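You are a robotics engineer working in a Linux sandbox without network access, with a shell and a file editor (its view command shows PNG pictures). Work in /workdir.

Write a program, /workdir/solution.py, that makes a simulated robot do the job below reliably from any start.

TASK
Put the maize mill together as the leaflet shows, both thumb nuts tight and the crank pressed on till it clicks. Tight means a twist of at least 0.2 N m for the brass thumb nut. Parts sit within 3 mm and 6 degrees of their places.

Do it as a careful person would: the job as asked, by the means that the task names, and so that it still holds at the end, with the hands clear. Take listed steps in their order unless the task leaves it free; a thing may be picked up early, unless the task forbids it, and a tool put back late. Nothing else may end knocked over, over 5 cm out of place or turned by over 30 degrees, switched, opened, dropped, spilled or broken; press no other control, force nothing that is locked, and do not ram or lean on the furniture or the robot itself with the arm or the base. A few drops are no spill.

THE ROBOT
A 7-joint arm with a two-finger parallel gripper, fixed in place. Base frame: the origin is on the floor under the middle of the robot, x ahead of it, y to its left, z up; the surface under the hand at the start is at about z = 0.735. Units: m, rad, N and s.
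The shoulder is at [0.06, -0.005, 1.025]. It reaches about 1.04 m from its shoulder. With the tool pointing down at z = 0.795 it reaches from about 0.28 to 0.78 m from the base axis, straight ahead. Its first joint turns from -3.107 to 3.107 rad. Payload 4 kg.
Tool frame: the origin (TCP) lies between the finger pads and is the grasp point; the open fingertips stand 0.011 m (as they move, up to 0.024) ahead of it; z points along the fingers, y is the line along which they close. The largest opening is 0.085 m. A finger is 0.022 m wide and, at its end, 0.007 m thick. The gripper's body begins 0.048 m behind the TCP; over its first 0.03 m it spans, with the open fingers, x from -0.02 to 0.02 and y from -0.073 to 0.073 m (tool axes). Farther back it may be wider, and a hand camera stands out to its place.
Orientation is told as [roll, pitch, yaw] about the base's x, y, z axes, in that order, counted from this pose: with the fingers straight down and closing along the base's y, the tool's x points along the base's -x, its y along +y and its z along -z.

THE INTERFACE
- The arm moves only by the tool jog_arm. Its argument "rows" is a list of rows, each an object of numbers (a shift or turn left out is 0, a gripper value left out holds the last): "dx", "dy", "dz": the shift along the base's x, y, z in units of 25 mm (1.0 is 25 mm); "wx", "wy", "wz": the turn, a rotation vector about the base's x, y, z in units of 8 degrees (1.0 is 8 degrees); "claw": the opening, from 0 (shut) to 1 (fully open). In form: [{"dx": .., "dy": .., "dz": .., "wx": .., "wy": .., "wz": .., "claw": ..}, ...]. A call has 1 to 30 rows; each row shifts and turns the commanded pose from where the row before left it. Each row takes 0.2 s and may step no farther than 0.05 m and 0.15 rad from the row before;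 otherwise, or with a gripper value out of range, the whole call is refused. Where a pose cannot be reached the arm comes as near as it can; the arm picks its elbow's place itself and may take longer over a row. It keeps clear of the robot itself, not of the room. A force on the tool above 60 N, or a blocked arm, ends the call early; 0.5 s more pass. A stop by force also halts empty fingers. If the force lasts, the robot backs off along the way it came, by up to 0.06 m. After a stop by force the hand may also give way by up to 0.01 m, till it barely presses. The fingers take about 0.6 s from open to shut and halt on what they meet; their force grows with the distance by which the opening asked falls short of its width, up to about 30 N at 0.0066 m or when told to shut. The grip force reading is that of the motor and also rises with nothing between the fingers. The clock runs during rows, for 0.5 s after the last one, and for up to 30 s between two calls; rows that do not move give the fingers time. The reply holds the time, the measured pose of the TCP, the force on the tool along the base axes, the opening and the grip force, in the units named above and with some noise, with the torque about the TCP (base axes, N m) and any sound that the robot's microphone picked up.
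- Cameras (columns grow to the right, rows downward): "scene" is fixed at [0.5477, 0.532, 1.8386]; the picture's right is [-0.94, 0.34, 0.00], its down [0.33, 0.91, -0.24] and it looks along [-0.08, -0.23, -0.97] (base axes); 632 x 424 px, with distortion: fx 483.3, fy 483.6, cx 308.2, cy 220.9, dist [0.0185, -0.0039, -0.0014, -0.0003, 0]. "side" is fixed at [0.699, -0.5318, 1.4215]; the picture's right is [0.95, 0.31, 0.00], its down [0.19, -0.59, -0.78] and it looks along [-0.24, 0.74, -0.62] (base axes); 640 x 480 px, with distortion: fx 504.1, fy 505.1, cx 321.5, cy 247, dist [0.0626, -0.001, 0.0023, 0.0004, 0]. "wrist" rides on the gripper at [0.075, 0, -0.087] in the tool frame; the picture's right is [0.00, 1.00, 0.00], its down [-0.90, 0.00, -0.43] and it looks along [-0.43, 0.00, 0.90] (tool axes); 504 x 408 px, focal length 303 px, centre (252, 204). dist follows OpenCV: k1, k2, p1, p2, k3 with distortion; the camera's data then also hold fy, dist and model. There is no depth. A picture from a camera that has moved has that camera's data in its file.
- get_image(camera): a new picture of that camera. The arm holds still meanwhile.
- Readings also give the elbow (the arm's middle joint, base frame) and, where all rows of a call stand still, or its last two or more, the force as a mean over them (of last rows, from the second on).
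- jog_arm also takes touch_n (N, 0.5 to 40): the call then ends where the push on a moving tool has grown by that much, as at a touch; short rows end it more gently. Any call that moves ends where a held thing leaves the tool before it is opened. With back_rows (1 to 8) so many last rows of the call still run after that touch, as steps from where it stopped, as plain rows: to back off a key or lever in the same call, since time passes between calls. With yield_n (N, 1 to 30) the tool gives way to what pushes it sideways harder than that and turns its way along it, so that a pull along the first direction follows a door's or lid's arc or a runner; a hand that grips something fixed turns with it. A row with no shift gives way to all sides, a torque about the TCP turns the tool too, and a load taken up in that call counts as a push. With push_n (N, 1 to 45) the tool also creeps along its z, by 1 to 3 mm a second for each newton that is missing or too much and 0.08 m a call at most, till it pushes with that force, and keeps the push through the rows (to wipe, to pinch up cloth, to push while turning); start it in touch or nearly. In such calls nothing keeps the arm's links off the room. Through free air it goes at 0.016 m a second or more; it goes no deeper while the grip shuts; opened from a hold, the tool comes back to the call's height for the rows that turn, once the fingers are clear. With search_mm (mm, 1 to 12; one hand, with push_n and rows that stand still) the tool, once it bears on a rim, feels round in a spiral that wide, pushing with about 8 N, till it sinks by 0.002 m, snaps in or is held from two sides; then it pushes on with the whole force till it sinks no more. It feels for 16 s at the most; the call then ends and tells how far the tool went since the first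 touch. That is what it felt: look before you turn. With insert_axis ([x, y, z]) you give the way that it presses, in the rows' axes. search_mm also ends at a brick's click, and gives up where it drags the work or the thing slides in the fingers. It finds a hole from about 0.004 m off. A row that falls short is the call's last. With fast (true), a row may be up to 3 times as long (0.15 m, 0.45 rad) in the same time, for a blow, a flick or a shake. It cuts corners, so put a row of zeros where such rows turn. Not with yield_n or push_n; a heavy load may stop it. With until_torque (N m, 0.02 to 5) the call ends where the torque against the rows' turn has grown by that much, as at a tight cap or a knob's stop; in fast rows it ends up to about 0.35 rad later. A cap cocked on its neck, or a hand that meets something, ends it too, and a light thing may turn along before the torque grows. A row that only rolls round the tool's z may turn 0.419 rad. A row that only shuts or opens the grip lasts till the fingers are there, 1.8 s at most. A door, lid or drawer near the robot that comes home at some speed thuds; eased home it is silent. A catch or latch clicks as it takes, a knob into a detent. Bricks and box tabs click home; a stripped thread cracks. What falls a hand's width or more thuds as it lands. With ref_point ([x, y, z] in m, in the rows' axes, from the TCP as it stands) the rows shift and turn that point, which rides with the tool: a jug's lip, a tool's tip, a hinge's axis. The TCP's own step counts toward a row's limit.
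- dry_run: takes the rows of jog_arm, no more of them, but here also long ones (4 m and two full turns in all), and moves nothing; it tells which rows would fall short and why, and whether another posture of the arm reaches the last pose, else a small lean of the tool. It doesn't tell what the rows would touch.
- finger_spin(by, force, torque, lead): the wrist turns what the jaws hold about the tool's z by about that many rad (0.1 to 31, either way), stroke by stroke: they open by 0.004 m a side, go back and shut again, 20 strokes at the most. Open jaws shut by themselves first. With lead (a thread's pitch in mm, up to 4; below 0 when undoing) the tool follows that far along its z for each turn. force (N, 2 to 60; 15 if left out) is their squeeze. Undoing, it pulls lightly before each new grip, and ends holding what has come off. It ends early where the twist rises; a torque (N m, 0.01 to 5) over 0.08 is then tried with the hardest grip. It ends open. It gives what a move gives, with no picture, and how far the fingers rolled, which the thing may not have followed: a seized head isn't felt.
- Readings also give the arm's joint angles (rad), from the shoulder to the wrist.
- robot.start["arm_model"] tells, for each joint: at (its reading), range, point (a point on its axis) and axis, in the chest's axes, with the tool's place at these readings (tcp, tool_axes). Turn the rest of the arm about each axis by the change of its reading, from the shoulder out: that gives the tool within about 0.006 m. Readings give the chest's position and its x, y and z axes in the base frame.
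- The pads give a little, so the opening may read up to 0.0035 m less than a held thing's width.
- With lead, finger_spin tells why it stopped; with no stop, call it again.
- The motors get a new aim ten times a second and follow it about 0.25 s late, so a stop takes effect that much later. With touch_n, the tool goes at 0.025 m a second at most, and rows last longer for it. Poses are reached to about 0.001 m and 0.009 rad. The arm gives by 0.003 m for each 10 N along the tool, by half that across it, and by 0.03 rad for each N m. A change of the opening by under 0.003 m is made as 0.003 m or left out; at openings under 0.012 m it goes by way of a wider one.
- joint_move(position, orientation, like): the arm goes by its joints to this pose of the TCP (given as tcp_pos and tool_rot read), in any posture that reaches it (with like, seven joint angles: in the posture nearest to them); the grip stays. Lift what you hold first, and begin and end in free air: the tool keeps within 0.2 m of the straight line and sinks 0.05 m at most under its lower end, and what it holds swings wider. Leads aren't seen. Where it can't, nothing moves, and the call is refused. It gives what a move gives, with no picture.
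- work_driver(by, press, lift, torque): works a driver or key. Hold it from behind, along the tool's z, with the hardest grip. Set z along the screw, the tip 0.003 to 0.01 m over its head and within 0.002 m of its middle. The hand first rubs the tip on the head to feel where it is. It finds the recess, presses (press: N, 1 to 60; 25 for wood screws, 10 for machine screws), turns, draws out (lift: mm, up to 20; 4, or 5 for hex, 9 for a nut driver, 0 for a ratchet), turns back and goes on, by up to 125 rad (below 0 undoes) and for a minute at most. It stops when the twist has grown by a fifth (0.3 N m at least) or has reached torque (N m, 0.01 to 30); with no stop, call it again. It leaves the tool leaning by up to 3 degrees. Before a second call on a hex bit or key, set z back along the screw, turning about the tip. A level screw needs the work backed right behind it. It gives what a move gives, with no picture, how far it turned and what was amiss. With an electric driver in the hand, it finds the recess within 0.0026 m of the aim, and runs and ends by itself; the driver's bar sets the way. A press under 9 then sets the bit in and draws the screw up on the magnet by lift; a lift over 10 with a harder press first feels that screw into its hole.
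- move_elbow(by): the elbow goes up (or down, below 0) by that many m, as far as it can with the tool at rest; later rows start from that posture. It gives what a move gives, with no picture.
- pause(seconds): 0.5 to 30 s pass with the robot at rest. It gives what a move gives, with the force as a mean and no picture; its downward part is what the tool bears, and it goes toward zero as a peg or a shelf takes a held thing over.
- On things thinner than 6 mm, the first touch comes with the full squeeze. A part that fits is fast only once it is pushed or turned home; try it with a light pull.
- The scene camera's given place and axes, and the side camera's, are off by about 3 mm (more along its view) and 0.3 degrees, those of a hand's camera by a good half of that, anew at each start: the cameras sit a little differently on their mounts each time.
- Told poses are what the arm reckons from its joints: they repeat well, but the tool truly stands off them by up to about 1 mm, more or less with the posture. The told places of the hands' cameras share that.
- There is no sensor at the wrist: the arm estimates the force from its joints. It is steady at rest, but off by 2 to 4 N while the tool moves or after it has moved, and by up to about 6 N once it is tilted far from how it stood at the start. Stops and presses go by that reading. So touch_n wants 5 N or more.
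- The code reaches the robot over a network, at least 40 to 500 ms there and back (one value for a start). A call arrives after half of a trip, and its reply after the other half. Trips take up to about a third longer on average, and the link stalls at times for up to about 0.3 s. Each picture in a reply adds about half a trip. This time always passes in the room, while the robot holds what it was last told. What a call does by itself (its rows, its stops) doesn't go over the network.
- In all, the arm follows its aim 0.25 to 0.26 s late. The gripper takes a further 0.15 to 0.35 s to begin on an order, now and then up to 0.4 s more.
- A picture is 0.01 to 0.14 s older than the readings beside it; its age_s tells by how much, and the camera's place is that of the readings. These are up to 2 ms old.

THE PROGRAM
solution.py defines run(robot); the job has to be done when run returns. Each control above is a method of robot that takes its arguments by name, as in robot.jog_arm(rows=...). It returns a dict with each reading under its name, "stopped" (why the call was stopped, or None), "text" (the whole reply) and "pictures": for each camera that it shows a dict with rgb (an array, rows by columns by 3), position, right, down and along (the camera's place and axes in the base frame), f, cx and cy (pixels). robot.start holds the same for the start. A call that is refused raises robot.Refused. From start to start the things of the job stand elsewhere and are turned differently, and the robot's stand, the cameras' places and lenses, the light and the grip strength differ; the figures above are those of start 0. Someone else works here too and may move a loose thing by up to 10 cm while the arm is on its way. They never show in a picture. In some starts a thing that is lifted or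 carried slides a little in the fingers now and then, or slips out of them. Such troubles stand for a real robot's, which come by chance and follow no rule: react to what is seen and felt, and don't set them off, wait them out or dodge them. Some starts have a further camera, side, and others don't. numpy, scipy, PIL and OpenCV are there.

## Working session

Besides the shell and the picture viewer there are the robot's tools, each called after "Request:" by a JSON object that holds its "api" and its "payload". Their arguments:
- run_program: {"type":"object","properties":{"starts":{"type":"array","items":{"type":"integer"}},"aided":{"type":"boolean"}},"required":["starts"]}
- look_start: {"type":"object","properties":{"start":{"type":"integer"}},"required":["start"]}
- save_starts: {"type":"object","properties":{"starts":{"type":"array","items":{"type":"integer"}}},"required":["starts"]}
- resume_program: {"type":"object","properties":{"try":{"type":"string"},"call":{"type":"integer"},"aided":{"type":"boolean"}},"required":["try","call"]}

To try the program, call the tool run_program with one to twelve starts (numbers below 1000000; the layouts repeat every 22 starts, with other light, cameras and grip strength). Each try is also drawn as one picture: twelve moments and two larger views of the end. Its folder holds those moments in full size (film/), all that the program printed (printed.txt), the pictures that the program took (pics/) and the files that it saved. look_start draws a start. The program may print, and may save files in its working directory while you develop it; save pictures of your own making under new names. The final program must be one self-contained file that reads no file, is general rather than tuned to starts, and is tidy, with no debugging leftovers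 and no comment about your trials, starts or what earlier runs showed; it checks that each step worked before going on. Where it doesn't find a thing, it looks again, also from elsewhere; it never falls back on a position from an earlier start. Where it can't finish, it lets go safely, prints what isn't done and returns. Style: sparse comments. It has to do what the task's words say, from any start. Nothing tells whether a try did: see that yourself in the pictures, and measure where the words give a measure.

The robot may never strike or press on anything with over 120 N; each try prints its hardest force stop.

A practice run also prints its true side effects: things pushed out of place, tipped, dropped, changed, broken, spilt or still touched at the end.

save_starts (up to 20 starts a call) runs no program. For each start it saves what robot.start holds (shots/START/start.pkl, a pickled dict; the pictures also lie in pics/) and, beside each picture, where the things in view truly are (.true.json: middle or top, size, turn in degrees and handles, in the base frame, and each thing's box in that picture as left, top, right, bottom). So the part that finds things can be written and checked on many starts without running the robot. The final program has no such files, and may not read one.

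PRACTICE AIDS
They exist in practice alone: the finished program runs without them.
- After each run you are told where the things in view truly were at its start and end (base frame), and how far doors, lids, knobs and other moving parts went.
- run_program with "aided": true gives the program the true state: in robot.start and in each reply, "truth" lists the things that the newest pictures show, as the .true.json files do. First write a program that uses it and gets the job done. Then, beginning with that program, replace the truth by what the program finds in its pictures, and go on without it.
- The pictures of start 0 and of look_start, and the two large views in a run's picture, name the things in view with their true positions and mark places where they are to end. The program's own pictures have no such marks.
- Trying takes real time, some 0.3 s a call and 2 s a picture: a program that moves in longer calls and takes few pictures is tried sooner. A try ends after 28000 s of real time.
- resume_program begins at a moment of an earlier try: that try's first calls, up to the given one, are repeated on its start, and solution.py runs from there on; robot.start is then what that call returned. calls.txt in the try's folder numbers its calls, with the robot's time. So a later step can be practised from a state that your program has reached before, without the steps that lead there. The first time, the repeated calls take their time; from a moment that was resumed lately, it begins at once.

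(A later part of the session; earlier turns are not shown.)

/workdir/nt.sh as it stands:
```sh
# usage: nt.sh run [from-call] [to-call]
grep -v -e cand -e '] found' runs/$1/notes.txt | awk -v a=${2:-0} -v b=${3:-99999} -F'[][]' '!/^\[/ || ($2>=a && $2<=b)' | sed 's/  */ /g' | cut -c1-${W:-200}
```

```bash
cd /workdir; ls; ls runs | tail -30; W=260 sh nt.sh 009_start10 363 | head -150
```

```text
build.sh
dev.py
exp1.py
exp2.py
geo.py
lib.py
mkworld.py
mont.py
nt.sh
o1.txt
o2.txt
pics
resume.json
runs
shots
show.py
solution.py
src
start0
summ.py
t1.py
t_board.py
t_find.py
t_fing.py
t_geo.py
t_geo2.py
t_hand.py
t_plan.py
t_top.py
t_why.py
truth.py
tune.py
v
worlds
003_start0
004_start0
004_start22
005_start0
005_start1
005_start10
005_start11
005_start2
005_start3
005_start4
005_start5
005_start6
005_start7
005_start8
005_start9
006_start0
006_start5
007_start0
007_start10
008_start0
008_start1
008_start10
008_start5
009_start10
[365] STEP 8 clock 553.10 cpu 0.06
[365] PLAN long pillar -1 True 4.69 lean 0.26
[370] #0 measure long pillar 0.78 [0.84 0.76] 314 moved [ 0.46 0.23 -0.22 -0.14 0.14 0.01]
[370] #1 flat long pillar 0.78 [0.85 0.76] 314 moved [ 0.53 0.33 -0.23 -0.04 0.06 0.01]
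[373] settled 0 [-0.39 -0.43 0.27] [0.52 5.83 2.24]
[374] #2 measure long pillar 0.79 [0.83 0.77 0.83] 471 moved [-0.04 -0.16 -0.21 -0.18 0.09 -0. ]
[374] #3 flat long pillar 0.79 [0.83 0.76 0.82] 471 moved [ 0.03 -0.03 -0.22 -0.03 0.01 -0.01]
[376] settled 1 [ 0.09 0.17 -0.6 ] [-1.94 0.5 -0. ]
[377] gripped long pillar 21.60 21.80 35.00 [-0.32 -1.72 -0.59]
[379] #4 still long pillar 0.39 [0.43] 108 moved [-0.04 0.5 0.04 -0.15 -0.02 -0. ]
[379] #5 slid long pillar 0.72 [0.78] 121 moved [-0.39 0.8 13.17 -0.51 -0.15 -0.01]
[379] SLID long pillar 1 20.40
[379] #6 hold long pillar 0.73 [0.79] 120 moved [-0.39 0.85 13.18 -0.55 -0.14 -0.01]
[386] #7 still long pillar 0.66 [0.71] 120 moved [ 0.07 -0.06 -0.05 0. 0.03 -0. ]
[386] #8 slid long pillar 0.66 [0.72] 120 moved [ 0.44 -0.03 -0.35 -0.02 0.19 0. ]
[386] #9 hold long pillar 0.72 [0.79 0.73 0.71] 360 moved [ 0.06 -0.03 -0.03 0. 0.04 -0. ]
[388] #10 still long pillar 0.64 [0.69] 120 moved [ 0.04 -0.02 -0.04 -0.02 0.02 -0. ]
[388] #11 slid long pillar 0.64 [0.7] 120 moved [ 0.35 0.02 -0.36 -0.05 0.11 0. ]
[388] #12 hold long pillar 0.68 [0.71 0.69] 240 moved [ 0.09 -0.02 -0.07 -0.03 0.04 -0.01]
[388] #13 mill foot 0.69 [0.75 0.63 0.7 0.71] 1697 moved [ 0.31 -0.86 -0.05 -0.01 -0.08 -0.13]
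[390] settled 2 [-0.06 -0.23 0.07] [-8.08 1.94 3.65]
[391] sink 177.00 True 177.23 [ 0.5 -1.1 -1. ] [ 0.12 -0.01 0.08] 20.40
[392] sink 94.00 True 93.23 [-2.3 0.1 0.4] [ 0.18 -0.07 0.01] 20.40
[393] halted stopped in row 10: the force on the tool changed b [-0.6 0.3 1. ] [ 0.81 0.73 -0.23 1.19 0.15 1.24 1.31] [-0.48 0.1 8.43]
[393] sink 81.00 False 89.83 [-0.6 0.3 1. ] [0.05 0.08 0. ] 20.40
[405] #14 mill foot 0.69 [0.67 0.75 0.66] 1349 moved [ 1. -0.77 -0.62 -0.07 -0.05 0.1 ]
[405] #15 mill long pillar 0.72 [0.69 0.75 0.79] 434 moved [-0.82 1.7 0.18 0.17 0.4 -0.02]
[405] SEATED long pillar [-76.89 0.48 89.09] 0.36
[406] STEP 9 clock 624.20 cpu 18.40
[406] PLAN long pillar 1 True 4.97 lean 15.00
[411] #16 measure long pillar 0.68 [0.77 0.68] 152 moved [ 0.49 -0.07 -1.24 0.09 -0.04 0. ]
[411] #17 flat long pillar 0.66 [0.75 0.66] 152 moved [ 0.32 -0.01 -0.51 0. -0.02 0. ]
[414] settled 0 [-0.18 0.25 -0.57] [ 1.29 1.98 -5.16]
[415] #18 measure long pillar 0.66 [0.72 0.68 0.67] 227 moved [ 0.13 -0.08 -0.7 -0.13 -0.17 -0. ]
[415] #19 flat long pillar 0.66 [0.73 0.67 0.66] 227 moved [-0.14 0.13 -0.12 -0.05 -0.01 -0. ]
[416] settled 0 [-0.26 -0.21 -0.22] [0. 0. 0.]
[417] gripped long pillar 21.60 21.80 34.70 [-1.5 -2.57 -0.99]
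[419] #20 still long pillar 0.53 [0.59] 83 moved [-0.06 -0.17 -0.02 0.06 -0.03 0.1 ]
[419] #21 slid long pillar 0.54 [0.6] 82 moved [-0.2 -0.34 -0.47 0.26 -0.36 0.1 ]
[419] #22 hold long pillar 0.53 [0.59] 83 moved [-0.06 -0.17 -0.02 0.06 -0.03 0.1 ]
[426] #23 still long pillar 0.54 [0.6] 85 moved [-0.32 -0.05 -0.23 0.02 -0. 0.03]
[426] #24 slid long pillar 0.59 [0.66] 87 moved [-0.61 -0.13 0.44 0.12 0.38 0.04]
[426] #25 hold long pillar 0.59 [0.6 0.62 0.61] 255 moved [-0.49 -0.07 -0.24 0.05 -0.01 0.09]
[428] #26 still long pillar 0.59 [0.66] 85 moved [-0.08 -0.02 -0.02 0.02 0.01 0.03]
[428] #27 slid long pillar 0.63 [0.7] 87 moved [-0.43 -0.07 0.91 0.07 0.35 0.03]
[428] #28 hold long pillar 0.61 [0.62 0.66] 170 moved [-0.08 -0.04 0.01 0.03 0.04 0.06]
[428] #29 mill foot 0.85 [0.82 0.87 0.84 0.9 ] 883 moved [-0.56 0.9 0.48 0.06 0.02 -0. ]
[432] settled 3 [0.18 0.47 0.52] [-1.57 0.51 1.71]
[433] sink 177.00 True 176.01 [-0.4 -2.1 -1.2] [ 0.26 -0.07 0.05] 21.60
[434] sink 94.00 True 93.61 [ 0.1 -1.3 -1.4] [ 0.37 -0.18 0.06] 21.60
[435] halted stopped in row 12: the force on the tool changed b [-0.1 -1.7 0.6] [ 0.36 0.74 -0.31 1.28 -0.06 1.13 1.52] [0.74 0.2 6.45]
[435] sink 81.00 False 88.51 [-0.1 -1.7 0.6] [ 0.17 -0.07 0.07] 21.60
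[447] #30 mill foot 0.76 [0.72 0.82 0.78] 563 moved [-0.4 -0.05 -0.17 0.01 0.01 0.09]
[447] #31 mill long pillar 0.76 [0.74 0.85 0.83] 178 moved [ 0.2 0.38 -1.05 -0.17 -0.09 0. ]
[447] SEATED long pillar [75. 0.34 87.84] 0.12
[448] STEP 10 clock 690.30 cpu 28.09
[448] PLAN bridge 0 True 5.77 lean 0.26
[453] #32 measure bridge 0.83 [0.84 0.84] 772 moved [ 0.96 -0.21 0.22 0.45 -0.25 0.01]
[453] #33 flat bridge 0.83 [0.84 0.84] 771 moved [ 0.91 -0.25 0.21 0.09 0.02 0.01]
[456] settled 0 [-0.3 -0.01 1.44] [-2.09 -3.14 -5.34]
[457] #34 measure bridge 0.82 [0.82 0.85 0.81] 1101 moved [-0.07 0.15 -0.03 0.02 0.01 -0.02]
[457] #35 flat bridge 0.82 [0.82 0.85 0.81] 1101 moved [-0.07 0.14 -0.03 -0.03 0.02 -0.02]
[462] settled 3 [ 0.25 -0.65 -0.1 ] [0. 0. 0.]
[463] gripped bridge 26.00 26.40 34.40 [-0.17 -1.26 0.84]
[465] #36 still bridge 0.71 [0.74] 258 moved [ 0.1 0.03 0.06 -0.01 -0.03 0.27]
[465] #37 slid bridge 0.72 [0.74] 262 moved [ 0.1 0.03 0.13 -0.03 -0.18 0.28]
[465] #38 hold bridge 0.71 [0.74] 258 moved [ 0.1 0.03 0.06 -0.01 -0.03 0.27]
[473] #39 still bridge 0.67 [0.7] 258 moved [ 0.06 -0.05 0.03 0.01 -0.03 -0.02]
[473] #40 slid bridge 0.69 [0.71] 258 moved [ 0.08 0.01 0.38 -0.08 -0.69 0.08]
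[473] #41 hold bridge 0.70 [0.71 0.73 0.7 ] 774 moved [ 0.06 -0.04 0.08 0.01 -0.11 -0. ]
[475] #42 still bridge 0.67 [0.69] 258 moved [ 0.05 0.01 0.05 0.01 -0.05 0.01]
[475] #43 slid bridge 0.68 [0.71] 258 moved [-0.19 0.06 0.52 -0.05 -0.7 0.09]
[475] #44 hold bridge 0.69 [0.7 0.69] 516 moved [ 0.04 -0. 0.05 0.01 -0.08 0. ]
[475] #45 mill foot 0.77 [0.76 0.64 0.86 0.87] 558 moved [ 0.08 0.01 0.09 0.01 -0.01 -0.14]
[477] settled 2 [ 0.24 -0.36 0.29] [-2.74 -0.26 2.55]
[478] sink 211.00 True 210.31 [ 0. 0.1 -1.7] [ 0.02 -0.07 -0.01] 26.00
[479] sink 176.00 True 176.71 [ 0.4 -0.6 -2.7] [ 0.07 0.12 -0.08] 26.00
[480] halted stopped in row 11: the force on the tool changed b [-1. -1.6 0.4] [ 0.63 0.72 -0.35 1.2 0.24 1.27 1.39] [0.88 0.14 6.68]
[480] sink 163.00 False 171.11 [-1. -1.6 0.4] [ 0. -0.08 -0.18] 26.00
[492] #46 mill foot 0.72 [0.79 0.78 0.62] 880 moved [-0.08 0.01 -0.03 -0.04 0.01 -0.06]
[492] #47 mill bridge 0.74 [0.69 0.75 0.79] 953 moved [ 0.6 -0.5 -0.7 0.37 -0.35 -0.04]
[492] SEATED bridge [ 0.79 -0. 170.3 ] 0.26
[493] STEP 11 clock 754.30 cpu 33.46
[493] PLAN nut -1 True 7.24 lean 0.26
[499] #48 measure nut 0.68 [0.77 0.66] 190 moved [ 1.09 0.06 0.12 -0.08 -1.24 0.08]
[499] #49 flat nut 0.68 [0.77 0.66] 190 moved [ 0.84 0.08 0.08 -0. -0.01 0.08]
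[502] settled 0 [ 0.48 -0.09 1.58] [-1.13 3.88 4.41]
[503] #50 measure nut 0.64 [0.75 0.68 0.55] 286 moved [ 0.43 0.19 -0.79 -0.23 -2.28 0.04]
[503] #51 flat nut 0.61 [0.75 0.67 0.49] 286 moved [ 0.09 0.16 -0.35 0. -0.02 0.05]
[504] settled 0 [-0.05 0.27 -0.36] [0. 0. 0.]
[505] gripped nut 26.90 26.60 34.70 [-0.77 -1.42 0.01]
[507] #52 still nut 0.30 [0.34] 71 moved [-0.01 -0.06 0.05 0. 0.01 0. ]
[507] #53 slid nut 0.33 [0.38] 73 moved [-0.84 -0.07 1.43 0.01 -0. 0. ]
[507] #54 hold nut 0.30 [0.34] 71 moved [-0.01 -0.06 0.05 0. 0.01 0. ]
[514] #55 still nut 0.46 [0.52] 72 moved [ 0.01 -0.04 0.06 0. 0. 0. ]
[514] #56 slid nut 0.49 [0.56] 73 moved [-1.55 -0.12 1.57 0.05 -2.09 0.01]
[514] #57 hold nut 0.50 [0.49 0.54 0.53] 216 moved [-0. -0.09 0.13 0.01 -0. 0. ]
[516] #58 still nut 0.47 [0.54] 72 moved [-0.04 -0.04 0.03 0. -0.01 0. ]
[516] #59 slid nut 0.50 [0.57] 73 moved [-1.26 -0.07 1.2 0.02 -1.62 0. ]
[516] #60 hold nut 0.50 [0.54 0.54] 144 moved [-0.04 -0.04 0.06 0. -0.01 0. ]
[516] #61 mill foot 0.71 [0.79 0.65 0.72 0.72] 1583 moved [ 0.91 -1.46 -0.46 -0. -0.06 -0.07]
[517] settled 1 [ 0.07 -0.3 -0.06] [ 1.74 -3.88 3.8 ]
[518] sink 198.00 True 198.07 [ 0. -1.9 -1.3] [ 0.28 -0.01 0.02] 26.90
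[519] halted stopped in row 16: the force on the tool changed b [-0.1 -0.7 -0.5] [ 0.76 0.72 -0.37 1.13 0.24 1.33 0.99] [-0.69 -1. 14.31]
[519] sink 173.00 False 188.57 [-0.1 -0.7 -0.5] [0.19 0.23 0.12] 26.90
[521] finger_spin {'by': 31, 'force': 15, 'torque': 0.3, 'lead': 1.25} [-1.03 -0.88 -0.03] 40.70 ['ft_torque: [0.14, -0.13, 0.08]', 'grasp_force: 0.0', 'fingers rolled: 16.755', 'strokes: 6']
[521] spun 186.27
[523] finger_spin {'by': 31, 'force': 15, 'torque': 0.3, 'lead': 1.25} [-0.4 -1.01 -0.1 ] 40.70 ['ft_torque: [0.17, 0.07, -0.06]', 'grasp_force: 0.1', 'fingers rolled: 12.741', 'strokes: 5']
[523] spun 184.81
[525] finger_spin {'by': 31, 'force': 15, 'torque': 0.3, 'lead': 1.25} [-0.57 -0.98 -0.24] 41.20 ['ft_torque: [0.22, 0.15, -0.04]', 'grasp_force: 0.0', 'fingers rolled: 8.378', 'strokes: 5', 'stopped: the twist at the wrist rose to the torque asked for']
[525] spun 183.77
[527] finger_spin {'by': 31, 'force': 15, 'torque': 0.3, 'lead': 1.25} [-0.46 -1.6 -1.04] 41.20 ['ft_torque: [0.2, -0.04, -0.07]', 'grasp_force: 0.1', 'fingers rolled: 0.035', 'strokes: 2', 'stopped: the twist at the wrist rose to the torque asked for']
[527] spun 183.71
[529] finger_spin {'by': 31, 'force': 15, 'torque': 0.3, 'lead': 1.25} [-0.52 -1.13 -0.41] 41.20 ['ft_torque: [0.22, 0.04, -0.08]', 'grasp_force: 0.0', 'fingers rolled: 0.035', 'strokes: 2', 'stopped: the twist at the wrist rose to the torque asked for']
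[529] spun 183.82
[531] finger_spin {'by': 31, 'force': 15, 'torque': 0.3, 'lead': 1.25} [ 0.18 0.24 -0.02] 41.20 ['ft_torque: [0.04, 0.06, -0.11]', 'grasp_force: 0.1', 'fingers rolled: 0.035', 'strokes: 2', 'stopped: the twist at the wrist rose to the torque asked for']
[531] spun 184.00
[542] #62 mill foot 0.78 [0.77 0.8 0.85] 294 moved [-1.1 1.54 0.63 0.04 0.06 -0.2 ]
[542] #63 mill nut 0.51 [0.59 0.49 0.52] 260 moved [ 0.57 0.42 -0.65 1.35 -0.98 0.04]
[542] SEATED nut [-74.83 0.56 180.41] 1.15
[543] STEP 12 clock 1026.00 cpu 37.21
[543] PLAN nut 1 False 8.04 lean 15.00
[548] #64 measure nut 0.59 [0.63 0.61] 194 moved [ 0.19 -0.28 -1.17 -2.03 1.52 -0.19]
[551] settled 0 [-0.22 -0.05 0.9 ] [ 1.42 1.56 -3.14]
[552] #65 measure nut 0.60 [0.61 0.63 0.62] 292 moved [-0.17 -0.61 -0.72 -1.78 0.39 -0.42]
[553] settled 0 [ 0.07 -0.07 -0.59] [0. 0. 0.]
[554] gripped nut 26.90 26.60 34.80 [ 0.49 -1.97 -0.76]
[556] #66 still nut 0.50 [0.57] 74 moved [-0.21 -0.06 -0.14 0.02 -0.01 -0.01]
[556] #67 slid nut 0.51 [0.58] 73 moved [-0.06 -0.14 -0.41 0.12 0.33 -0.09]
[556] #68 hold nut 0.50 [0.57] 74 moved [-0.21 -0.06 -0.14 0.02 -0.01 -0.01]
[558] halted stopped in row 15: the held thing left the tool; t [-1.4 0.9 0.3] [ 0.7 0.57 -0.19 1.76 0.05 0.95 0.01] [ 91.66 -132.58 58.51]
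[558] TROUBLE the arm was stopped on its way
[582] #69 stock crank 0.69 [ nan 0.56 0.73 0.74 0.66 nan 0.76 0.73 nan nan] 1052 moved [-0.04 -0.61 0.12 -0.28 -0.22 -0.25]
[582] #70 stock nut 0.13 [ nan 0.1 0.17 0.14 nan nan nan nan nan nan] 263 moved [ 1.1 2.37 -0.3 -0.62 0.84 0.1 ]
[582] PLAN nut 1 True 8.52 lean 0.26
[587] #71 measure nut 0.68 [0.78 0.67] 189 moved [ 1.12 -0.69 0.6 -0.16 -1.74 -0.03]
[587] #72 flat nut 0.67 [0.76 0.65] 190 moved [ 0.76 -0.48 0.16 0. -0.01 -0.03]
[590] settled 0 [-0.29 0.59 0.66] [-0. -2.25 -1.13]
[591] #73 measure nut 0.62 [0.77 0.67 0.5 ] 287 moved [ 0.43 -0.22 0.05 -1.05 -1.83 -0.02]
[591] #74 flat nut 0.61 [0.77 0.65 0.5 ] 286 moved [ 0.05 0.08 -0.15 -0.01 -0. -0.02]
[596] settled 3 [-0.16 0.63 0.07] [ 0.04 2. -2. ]
[597] gripped nut 28.80 26.60 35.00 [-1.05 -0.72 -1.74]
[599] #75 still nut 0.31 [0.34] 96 moved [-0.07 -0.1 0.01 0.01 0.01 -0. ]
[599] #76 slid nut 0.35 [0.39] 96 moved [ 1.18 -0.18 -0.6 0.04 3.16 -0.01]
[599] #77 hold nut 0.31 [0.34] 96 moved [-0.07 -0.1 0.01 0.01 0.01 -0. ]
[606] #78 still nut 0.42 [0.46] 96 moved [-0.1 0.03 -0.02 -0.01 -0. -0. ]
[606] #79 slid nut 0.43 [0.47] 96 moved [-0.45 0.01 0.64 -0.05 0.33 -0. ]
[606] #80 hold nut 0.42 [0.4 0.43 0.47] 288 moved [-0.15 0.08 0.01 -0.02 0.01 -0. ]
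[608] #81 still nut 0.40 [0.44] 96 moved [-0.09 -0.03 -0.02 0. -0. -0. ]
[608] #82 slid nut 0.41 [0.45] 96 moved [-0.47 -0.05 0.54 -0.01 0.11 -0. ]
```

```bash
cd /workdir; wc -l src/*.py dev.py; cat src/60_job.py
```

```text
  241 src/10_geom.py
   38 src/20_parts.py
  120 src/25_kinds.py
  161 src/30_view.py
  217 src/35_find.py
  144 src/40_arm.py
  149 src/50_plan.py
  392 src/60_job.py
   74 dev.py
 1536 total


# ---------------------------------------------------------------- the job

GUIDES = {RING: CHAMBER, SPINDLE: CHAMBER, CONE: SPINDLE, HOPPER: RING, CRANK: SPINDLE}
SURVEYS = [[(-0.035, 0, -90, np.linspace(-0.36, 0.36, 5)), (0.04, 25, -90, np.linspace(0.36, -0.36, 5))],
           [(-0.13, -10, 90, np.linspace(-0.45, 0.45, 6)), (0.03, 0, 90, np.linspace(0.4, -0.4, 4))]]


def upright(T):
    return pose(T[:3, 3], swing(T[:3, 2], Z) @ T[:3, :3])


def rested(T):
    """The pose, set flat on the board or the table if it is nearly so."""
    floor = min((TABLE, BOARD_TOP), key=lambda z: abs(T[2, 3] - MM - z))
    if tilt(T) < 3.5 * DEG and abs(T[2, 3] - floor) < 5 * MM:
        return upright(shifted(T, Z * (floor - T[2, 3])))
    return T


def apart(shape, T, U):
    """How far the shape's points lie apart at most between two poses."""
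    return np.linalg.norm(put(T, shape.skin) - put(U, shape.skin), axis=1).max()


class Job:
    def __init__(self, robot):
        self.robot, self.arm = robot, Arm(robot)
        self.world = self.lens = None
        self.load = self.grip = self.hold = None  # the thing in the fingers, and its pose in the tool's frame

    def one(self, kind):
        return next(t for t in self.world.things if t.kind is kind)

    # -- moving

    def body(self):
        points = [block.skin(0.015) for block in hand_blocks(self.arm.gap)]
        return np.vstack(points + [put(self.hold, self.load.kind.shape.skin)] if self.load else points)

    def go(self, path, step, **how):
        """A move in free air."""
        if not self.arm.jog(path, step, **how):
            raise Trouble('the arm was stopped on its way')
        self.feel()

    def feel(self):
        if self.load and self.arm.gap < max(self.grip.width - 6 * MM, 0.4 * self.grip.width):
            raise Trouble(f'the {self.load.kind.name} slipped out of the fingers')

    def travel(self, T):
        """Goes over what is in the way, to the lowest clear pose above T."""
        arm = self.arm
        path = self.world.route(arm.aim, arm.q[6], T, self.body(), self.world.heights(self.load))
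        rise = path[0][2, 3] - arm.aim[2, 3]
        if rise > 2 * MM:
            self.go([arm.reach.drawn_in(shifted(arm.aim, z * Z)) for z in np.linspace(0, rise, int(rise / 0.015) + 2)[1:]], 0.03)
        ways = unit(np.diff([U[:3, 3] for U in path], axis=0))
        for i in np.nonzero((ways[1:] * ways[:-1]).sum(1) < 0.7)[0][::-1]:
            path.insert(i + 1, path[i + 1])
        self.go(path, 0.03, rest=1)

    def descend(self, T):
        """Comes down from where travel ends."""
        arm = self.arm
        drop = arm.aim[2, 3] - T[2, 3]
        self.go([arm.reach.drawn_in(shifted(T, z * Z)) for z in np.linspace(drop, 0, int(abs(drop) / 0.015) + 2)[1:]],
                0.02, touch_n=8)

    def let_go(self):
        arm = self.arm
        if self.load:
            self.load.T = arm.at @ self.hold
        self.load = None
        arm.open(self.grip.opening)
        arm.jog([backed(arm.aim)], 0.008)

    # -- looking

    def sweep(self, board, rows):
        arm, views = self.arm, []
        for v, lean, twist, stations in rows:
            for u in stations:
                T = board @ pose([u, v, 0.255], turn(lean * DEG * X) @ turn(twist * DEG * Z) @ DOWN)
                if self.world:
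                    self.travel(T)
                else:
                    arm.jog(arm.reach.between(arm.aim, arm.q[6], arm.reach.drawn_in(T))[1:], 0.05, rest=1)
                views.append(arm.look())
        return views

    def begin(self):
        arm = self.arm
        scene = View(self.robot.start['pictures']['scene'])
        arm.open(FULL_GAP)
        views = arm.calibrate(self.sweep(find_board([scene]), SURVEYS[0]))
        board = fit(BOARD, find_board(views + [scene]), views, [10, 10, 2, 0.1, 0.1, 2], reaches=(8, 5, 3, 2, 1.3, 1)).T
        self.world, self.lens = World(arm.reach, board, find_leaflet(views + [scene], board)), views[0]
        self.take_stock(views)

    def missing(self):
        kinds = [FOOT] + [kind for kind, _ in ORDER]
        for thing in self.world.things:
            if thing.kind in kinds:
                kinds.remove(thing.kind)
        return kinds

    def take_stock(self, views):
        """Drops the loose things that are no longer seen where they were, and looks for what is missing."""
        world = self.world
        for thing in [t for t in world.things if not t.fitted and t.kind not in (FOOT, HOLDER)]:
            found = fit(thing.kind.shape, thing.T, views, [2, 2, 1, 2, 2, 2], world.shapes(thing))
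            keep('stock', thing, found, views, world.shapes(thing))  #D
            if found.score < 0.5:
                world.things.remove(thing)
        held = any(t.kind is HOLDER for t in world.things)
        wanted = [STAND if kind is SPINDLE and not held else kind for kind in self.missing()]
        known = [(t.kind, t.T) for t in world.things]
        for kind, T, merit in find_parts(views, wanted, world.board, world.board, 0.58, 0.3, known) if wanted else ():
            note('found', kind.name, merit, T[:3, 3], tilt(T) / DEG)  #D
            T = rested(by_lugs(T, views) if kind is RING else T)
            world.things += [Thing(k, T) for k in ((SPINDLE, HOLDER) if kind is STAND else (kind,))]

    def survey(self, kind):
        """Looks the table over again, from more places if need be."""
        self.travel(self.arm.aim)
        self.arm.open(FULL_GAP)
        views = []
        for rows in SURVEYS:
            views += self.sweep(self.world.board, rows)
            self.take_stock(views)
            if kind not in self.missing():
                break

    def look_round(self, T, target, back):
        """Pictures of the target from either side of a tool pose, if possible in its attitude."""
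        world, body, heights = self.world, self.body(), self.world.heights(self.load)
        plumb = pose(target, swing(T[:3, 2], -Z) @ T[:3, :3])
        spots = [U @ pose([0, y, -b]) for U, b in ((T, back), (plumb, back + 0.03)) for y in (-0.045, 0.045)]
        views = []
        for U in spots:
            U = world.cleared(U, body, heights)
            lens = self.lens.from_camera(U @ MOUNT, U)
            if len(views) < 2 and lens.within(lens.project(target), 30) and self.arm.reach.strain(U) < np.inf:
                self.travel(U)
                views.append(self.arm.look())
        return views

    def measure(self, thing, views):
        """Refines where a loose thing is."""
        shape, others = thing.kind.shape, self.world.shapes(thing)
        found = fit(shape, thing.T, views, [3, 3, 2, 3, 3, 3], others, (6, 4, 3, 2, 1.3, 1))
        keep('measure', thing, found, views, others)  #D
        if tilt(rested(found.T)) < 1e-6:
            found = fit(shape, rested(found.T), views, [2, 2, 0.7, 0.2, 0.2, 3], others, (2, 1.3, 1), about=0 * X)
            keep('  flat', thing, found, views, others)  #D
        if found.score < 0.4:
            self.world.things.remove(thing)
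            raise Trouble(f'the {thing.kind.name} is not where it was')
        thing.T = found.T

    def measure_hold(self, views):
        """Refines how the load sits in the fingers; tells whether it has slid."""
        shape, before = self.load.kind.shape, self.hold
        views = [v.in_tool_frame() for v in views]
        tcp, down = put(inv(before), 0 * X), unit(-self.arm.at[2, :3] * [1, 0, 1])
        firm = [0.3, 0.3, 0.3, 0.2, 0.15, 0.5]
        still = fit(shape, before, views[-1:], firm, about=tcp)
        starts = [turned(shifted(before, down * d * MM), turn(Y * a * DEG), 0 * X)
                  for d in np.arange(-6, 25, 3) for a in (-8, 0, 8)]
        frame = np.c_[np.cross(Y, down), Y, down]
        slid = max((fit(shape, before, views[-1:], [1, 0.4, 8, 0.5, 5, 1], (), (5, 3, 2, 1.3, 1), tcp, frame, U)
                    for U in starts), key=lambda f: f.score - 2 * apart(shape, f.T, before))
        keep('still', Thing(self.load.kind, before), still, views[-1:], [])  #D
        keep(' slid', Thing(self.load.kind, before), slid, views[-1:], [])  #D
        moved = slid.score > still.score + 0.08
        if moved:
            scores = [fit(shape, T, views, [0] * 6, reaches=(1,)).scores for T in (before, slid.T)]
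            views = [v for v, old, new in zip(views, *scores) if new >= old]
            note('SLID', self.load.kind.name, len(views), self.arm.gap / MM)  #D
        found = fit(shape, slid.T if moved else before, views, firm, about=tcp)
        keep('hold', Thing(self.load.kind, before), found, views, [])  #D
        self.hold = found.T
        return moved

    def measure_mill(self, thing, views, loose):
        """Refines where the foot or a fitted part is; what is on the foot goes along with it."""
        world = self.world
        views = [v.holding(self.load.kind.shape, self.hold) if self.load else v for v in views]
        others = [(t.kind.shape, t.T) for t in world.things if t not in (thing, self.load)]
        found = fit(thing.kind.shape, rested(thing.T), views, loose, others, (4, 3, 2, 1.3, 1), about=0 * X)
        keep('mill', thing, found, views, others)  #D
        move = found.T @ inv(thing.T)
        for t in world.things:
            if t is thing or thing.kind is FOOT and t.fitted:
                t.T = move @ t.T
        return found

    # -- handling

    def take(self, plan):
        """Grips and lifts the thing, unless a close look shows that the plan has to be made anew."""
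        arm, thing, grip = self.arm, plan.thing, plan.grip
        thing.T, self.grip = plan.source, grip
        arm.open(FULL_GAP)
        views = self.look_round(thing.T @ grip.T, thing.middle, 0.07)
        self.measure(thing, views)
        if apart(thing.kind.shape, thing.T, plan.source) > 5 * MM:
            return False
        self.travel(backed(thing.T @ grip.T))
        arm.open(grip.opening)
        self.descend(backed(thing.T @ grip.T))
        arm.settle(backed(thing.T @ grip.T), within=MM)
        self.measure(thing, views + [arm.look()])
        T = thing.T @ grip.T
        self.go([shifted(arm.aim, T[:3, 3] - arm.at[:3, 3])], 0.004, touch_n=7)
        arm.settle(pose(T[:3, 3], arm.at[:3, :3]))
        arm.open(0)
        note('gripped', thing.kind.name, arm.gap / MM, grip.width / MM, arm.reply['grasp_force'], arm.force)  #D
        if abs(arm.gap - grip.width) > min(4 * MM, 0.6 * grip.width):
            raise Trouble(f'the {thing.kind.name} is not in the fingers')
        off = inv(T) @ arm.at
        self.load, self.hold = thing, inv(grip.T @ pose(off[:3, 3] * [1, 0, 1], turn(turn_of(off[:3, :3]) * Y)))
        self.go([shifted(arm.aim, 0.02 * Z)], 0.004)
        self.measure_hold([arm.look()])
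        return True

    def height(self):
        """Of the held part over the board."""
        return (self.arm.at @ self.hold)[2, 3] - self.one(FOOT).T[2, 3]

    def sink(self, to, step, touch):
        """Straight down until the held part is at a height; tells whether it got there untouched."""
        arm = self.arm
        free = arm.jog([shifted(arm.aim, Z * (to - self.height()))], step, touch_n=touch)
        note('  sink', to / MM, free, self.height() / MM, arm.force, np.array(arm.reply['ft_torque']), arm.gap / MM)  #D
        return free

    def line_up(self, relative):
        """Brings the held part just over what guides it. relative: its place in the foot's frame."""
        arm, kind, foot = self.arm, self.load.kind, self.one(FOOT)
        guide = self.one(GUIDES.get(kind, FOOT))

        def over(height):
            at = put(foot.T, relative[:3, 3] * [1, 1, 0] + (kind.mouth + height) * Z)
            if guide is not foot:
                at = put(guide.T, Z * put(inv(guide.T), at)[2])
            return pose(at, upright(foot.T @ relative)[:3, :3]) @ inv(self.hold)

        views = self.look_round(over(0.02), (over(0) @ self.hold)[:3, 3], 0.01)
        self.travel(over(0.02))
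        views.append(arm.look())
        self.measure_hold(views)
        self.descend(over(0.012))
        for _ in range(4):
            views.append(arm.look())
            slid = self.measure_hold(views[-2:])
            self.measure_mill(foot, views, [2, 2, 0.4, 0.05, 0.05, 1])
            if guide is not foot:
                self.measure_mill(guide, views, [1, 1, 0.5, 1, 1, 1])
            arm.settle(over(0.012 if slid else 0.004), self.hold[:3, 3])
            if not slid:
                return

    def lower(self):
        """Slides the held part down its guide until it bears on its seat, or on the thread or catch above that."""
        arm, kind = self.arm, self.load.kind
        stop = kind.mouth - 0.002 if kind in (NUT, CRANK) else kind.seat
        entered = kind.mouth - (0.02 if kind.mouth == ROD_TOP * MM else 0.006)
        for _ in range(3):
            for to, step in ((max(entered, stop + 0.003), 1.2 * MM), (stop + 0.005, 4 * MM), (kind.seat - 0.008, MM)):
                if self.height() > to + MM and not self.sink(to, step, 7):
                    break
            self.feel()
            if self.height() > stop + 2.5 * MM:
                self.measure_hold([arm.look()])
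            if self.height() < stop + 2.5 * MM:
                return
            arm.call('jog_arm', rows=[{}] * 5, push_n=10, search_mm=4, insert_axis=[0, 0, -1])
            note('  searched', self.height() / MM)  #D
        raise Trouble(f'the {kind.name} does not go down')

    def install(self, plan):
        arm, thing, foot = self.arm, self.load, self.one(FOOT)
        kind, relative = thing.kind, inv(foot.T) @ plan.place
        self.line_up(relative)
        self.lower()
        arm.look()  #D
        if kind is NUT:
            for _ in range(6):
                text = arm.call('finger_spin', by=31, force=15, torque=0.3, lead=1.25)
                note('  spun', self.height() / MM)  #D
                arm.look()  #D
                if self.height() < 0.183:
                    break
        if kind is CRANK:
            arm.call('jog_arm', rows=[{}] * 15, push_n=30)
            note('  pressed', self.height() / MM)  #D
            arm.look()  #D
            arm.jog([shifted(arm.aim, Z * 0.003 * arm.force[2] / 10)], 0.002)
        self.let_go()
        thing.T, thing.fitted = upright(foot.T @ relative), True
        views = [arm.look()]
        self.travel(arm.aim)
        arm.open(FULL_GAP)
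        views += self.look_round(arm.aim, thing.middle, 0.02)
        self.measure_mill(foot, views, [2, 2, 0.4, 0.05, 0.05, 1])
        self.measure_mill(thing, views, [2, 2, 3, 2, 2, 3])
        note('SEATED', kind.name, (inv(foot.T) @ thing.T)[:3, 3] / MM, tilt(thing.T) / DEG)  #D
        thing.T[2, 3] = foot.T[2, 3] + kind.seat

    def roomy_places(self, thing):
        """Upright poses on the board with the most room round them."""
        world, kind = self.world, thing.kind
        spots = put(world.board, [(u, v, 0) for u in np.arange(-0.36, 0.37, 0.02) for v in np.arange(-0.13, 0.1, 0.02)])
        spots[:, 2] = BOARD_TOP
        cloud = world.cloud(thing)
        low, tall = (cKDTree(cloud[cloud[:, 2] > BOARD_TOP + z, :2]) for z in (0.003, 0.1))
        room = np.minimum(low.query(spots[:, :2])[0], tall.query(spots[:, :2])[0] - 0.05)
        merit = np.minimum(room, kind.shape.radius + 0.05) - 0.25 * np.abs(np.hypot(*(spots - world.reach.shoulder).T[:2]) - 0.47)
        places = []
        for _ in range(3):
            spot = spots[merit.argmax()]
            merit[np.linalg.norm(spots - spot, axis=1) < 0.08] = -1
            places += [P for P in (shifted(resting(kind.shape, S[:3, :3]), spot) for S in SPINS[::2])
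                       if (world.floor(put(P, kind.shape.skin)) == BOARD_TOP).all()
                       and low.query(put(P, kind.shape.skin)[:, :2])[0].min() > 0.015]
        return places

    def set_down(self, place):
        arm, thing = self.arm, self.load
        self.travel(shifted(place, 0.03 * Z) @ inv(self.hold))
        self.measure_hold([arm.look()])
        self.descend(shifted(place, 0.015 * Z) @ inv(self.hold))
        self.measure_hold([arm.look()])
        arm.settle(shifted(place, 0.006 * Z) @ inv(self.hold), within=MM)
        self.sink(-0.006, MM, 5)
        self.let_go()
        thing.T = place

    def choose(self, kind, side):
        """The best plan for a part of this kind, and whether it leads to the mill or only to a better place."""
        world = self.world
        seat = upright(self.one(FOOT).T) @ pose([side * ROD_X * MM, 0, kind.seat])
        places = [seat @ S for S in (SPINS[::12] if kind.period else SPINS)]
        loose = [t for t in world.things if t.kind is kind and not t.fitted]
        if not loose:
            raise Trouble(f'no {kind.name} is to be seen')
        plan = min((world.plan(t, kind.grips, places, kind.mouth - kind.seat + 0.012) for t in loose), key=lambda p: p.cost)
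        if plan.grip:
            return plan, True
        plan = min((world.plan(t, [*kind.grips, *kind.spare], self.roomy_places(t), 0.02) for t in loose), key=lambda p: p.cost)
        if plan.grip:
            return plan, False
        raise Trouble(f'the {kind.name} cannot be gripped')

    def fit_part(self, kind, side):
        troubles = 0
        for _ in range(12):
            try:
                plan, final = self.choose(kind, side)
                note('PLAN', kind.name, side, final, plan.cost, 'lean', np.arccos(-plan.grip.T[2, 2] * 0.99999) / DEG)  #D
                if not self.take(plan):
                    continue
                if final:
                    return self.install(plan)
                self.set_down(plan.place)
            except Trouble as trouble:
                note('TROUBLE', trouble)  #D
                troubles += 1
                if troubles > 2 or self.load and self.arm.gap > 0.5 * self.grip.width:
                    raise
                if self.arm.gap < FULL_GAP - 0.005:
                    self.let_go()
                self.survey(kind)
        raise Trouble(f'the {kind.name} could not be got hold of')

    def work(self):
        if not resumed(self):  #D
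            self.begin()
        for step, (kind, side) in enumerate(ORDER):
            if skip(self, step): continue  #D
            self.fit_part(kind, side)
        self.travel(shifted(self.arm.aim, 0.05 * Z))


def run(robot):
    try:
        Job(robot).work()
    except Trouble as trouble:
        print('Not done:', trouble)
```

```bash
cd /workdir; W=300 sh nt.sh 009_start10 608 | grep -v -E ' (still|slid) ' | head -120
```

```text
[608] #83 hold nut 0.43 [0.47 0.44] 192 moved [-0.1 -0.02 0.01 -0.01 0. -0. ]
[608] #84 mill foot 0.63 [0.66 0.66 0.61 0.61] 1585 moved [ 0. 0.33 -0.15 -0. 0.03 0.54]
[610] settled 2 [ 0.05 0.07 -0.51] [-0.17 -1.47 5.9 ]
[611] sink 198.00 True 197.11 [-0.1 -1.1 -1. ] [ 0.21 0.1 -0.06] 28.80
[612] halted stopped in row 14: the force on the tool changed b [ 0.6 -0.7 0.3] [ 0.8 0.69 0.24 1.16 -0.16 1.31 -1.09] [ 0.63 0.63 14.38]
[612] sink 173.00 False 188.91 [ 0.6 -0.7 0.3] [ 0.08 0.18 -0.08] 28.80
[614] finger_spin {'by': 31, 'force': 15, 'torque': 0.3, 'lead': 1.25} [ 0.14 -0.65 0.12] 43.70 ['ft_torque: [0.11, -0.02, -0.12]', 'grasp_force: 0.1', 'fingers rolled: 14.486', 'strokes: 6']
[614] spun 186.15
[616] finger_spin {'by': 31, 'force': 15, 'torque': 0.3, 'lead': 1.25} [-0.38 -0.52 -0.32] 43.70 ['ft_torque: [0.01, -0.12, -0.03]', 'grasp_force: 0.1', 'fingers rolled: 15.708', 'strokes: 6']
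[616] spun 183.75
[618] finger_spin {'by': 31, 'force': 15, 'torque': 0.3, 'lead': 1.25} [ 0.17 -1.02 0.08] 42.80 ['ft_torque: [0.22, 0.09, 0.03]', 'grasp_force: 0.1', 'fingers rolled: 8.116', 'strokes: 5', 'stopped: the twist at the wrist rose to the torque asked for']
[618] spun 182.81
[629] #85 mill foot 0.70 [0.71 0.66 0.77] 1203 moved [-1.14 0.94 -0.08 0.02 -0.04 -0.13]
[629] #86 mill nut 0.56 [0.58 0.6 0.58] 262 moved [ 0.93 -0.02 -1.37 1.45 -0.2 -0.02]
[629] SEATED nut [ 75.53 0.56 179.82] 0.00
[630] STEP 13 clock 1336.10 cpu 53.56
[630] PLAN crank 0 False 9.79 lean 60.00
[636] #87 measure crank 0.65 [0.65 0.68] 466 moved [-0.37 -0.42 0.29 -0.36 -1.98 0.61]
[640] settled 1 [0.39 0.28 0.73] [0.12 0.97 2.9 ]
[641] #88 measure crank 0.62 [0.65 0.67 0.56] 669 moved [ 0.42 -0.19 -0.24 -0.22 0.08 -0.31]
[643] settled 1 [-0.03 0.32 -0.41] [-0.48 1.89 -0.09]
[644] gripped crank 23.10 25.20 35.10 [-0.19 0.64 -2.34]
[646] SLID crank 1 23.10
[646] #91 hold crank 0.57 [0.62] 119 moved [-1. 0.13 -0.77 0.07 -1.59 -0.58]
[649] #94 hold crank 0.56 [0.61] 119 moved [ 0.42 0.19 0.05 0.03 0. -0.32]
[651] #97 hold crank 0.57 [0.62] 119 moved [ 0.04 0.07 0.05 0.03 -0. -0.06]
[652] settled 1 [ 0.46 -0.27 0.81] [-2.16 3.06 -4.7 ]
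[653] halted stopped in row 12: the force on the tool changed b [-4.5 -1.9 1. ] [-0.69 1.51 -1.12 1.38 0.27 1.27 1.9 ] [-0.63 0.76 4.65]
[653] sink -6.00 False -0.59 [-4.5 -1.9 1. ] [ 0.2 -0.65 -0.47] 22.90
[655] PLAN crank 0 True 6.01 lean 0.26
[660] #98 measure crank 0.55 [0.54 0.58] 475 moved [-1.25 1.99 -0.88 1.28 1.57 1.66]
[660] #99 flat crank 0.56 [0.54 0.6 ] 473 moved [-0.8 1.8 -0.32 -0.05 0. 1.15]
[664] settled 1 [-0.11 -0.15 -0.74] [ 0.16 -1.69 -0.87]
[665] #100 measure crank 0.56 [0.54 0.56 0.61] 642 moved [-0.43 0.06 -0.97 1.19 1.46 0.71]
[665] #101 flat crank 0.55 [0.53 0.57 0.57] 643 moved [ 0.01 -0.07 -0.28 -0.02 0.01 0.29]
[666] settled 0 [ 0.06 0.24 -0.1 ] [0. 0. 0.]
[667] gripped crank 25.60 25.60 34.60 [ 0.56 -1.65 -0.38]
[669] SLID crank 1 25.60
[669] #104 hold crank 0.63 [0.69] 118 moved [-0.99 -0.03 1.84 -0.03 1.27 -0.7 ]
[676] #107 hold crank 0.63 [0.66 0.66 0.63] 351 moved [-0.07 -0.01 0.23 0.01 0.01 0.04]
[678] #110 hold crank 0.59 [0.61 0.63] 240 moved [ 0. -0.04 0.13 0.01 0.01 -0.02]
[678] #111 mill foot 0.79 [0.84 0.63 0.88 0.88] 777 moved [ 1.35 -1.36 0.04 -0.04 0.02 -0.25]
[678] #112 mill spindle 0.52 [0.47 0.64 0.66 0.41] 136 moved [ 0. 0.2 0.19 -0.23 0.45 -0. ]
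[679] settled 1 [-0.2 -0.41 -0.25] [-0.94 1.03 -2.11]
[680] sink 218.00 True 218.00 [-1.2 -0.1 -0.9] [-0.09 -0.16 0. ] 25.60
[681] halted stopped in row 21: the force on the tool changed b [ 1.5 -2.7 1. ] [ 0.47 0.79 -0.78 1.12 0.55 1.44 1.18] [ 0.15 -1.65 7.38]
[681] sink 195.00 False 201.60 [ 1.5 -2.7 1. ] [ 0.18 0.1 -0.17] 25.60
[683] SOUND ['heard: snap']
[683] jog_arm {'push_n': 30} [-2.59 -6.9 22.72] 25.60 ['ft_torque: [-0.22, 0.2, -0.17]', 'grasp_force: 34.8', 'heard: snap']
[683] pressed 188.33
[696] #113 mill foot 0.72 [0.82 0.82 0.58] 628 moved [ 0.04 0.09 0.08 0.03 -0.01 0.05]
[696] #114 mill crank 0.60 [0.6 0.6 0.62] 545 moved [ 1.66 -2.22 -2.65 -1.47 0.72 1.03]
[696] SEATED crank [ 1.99 0.14 202.54] 0.00
[698] cpu 58.30
```

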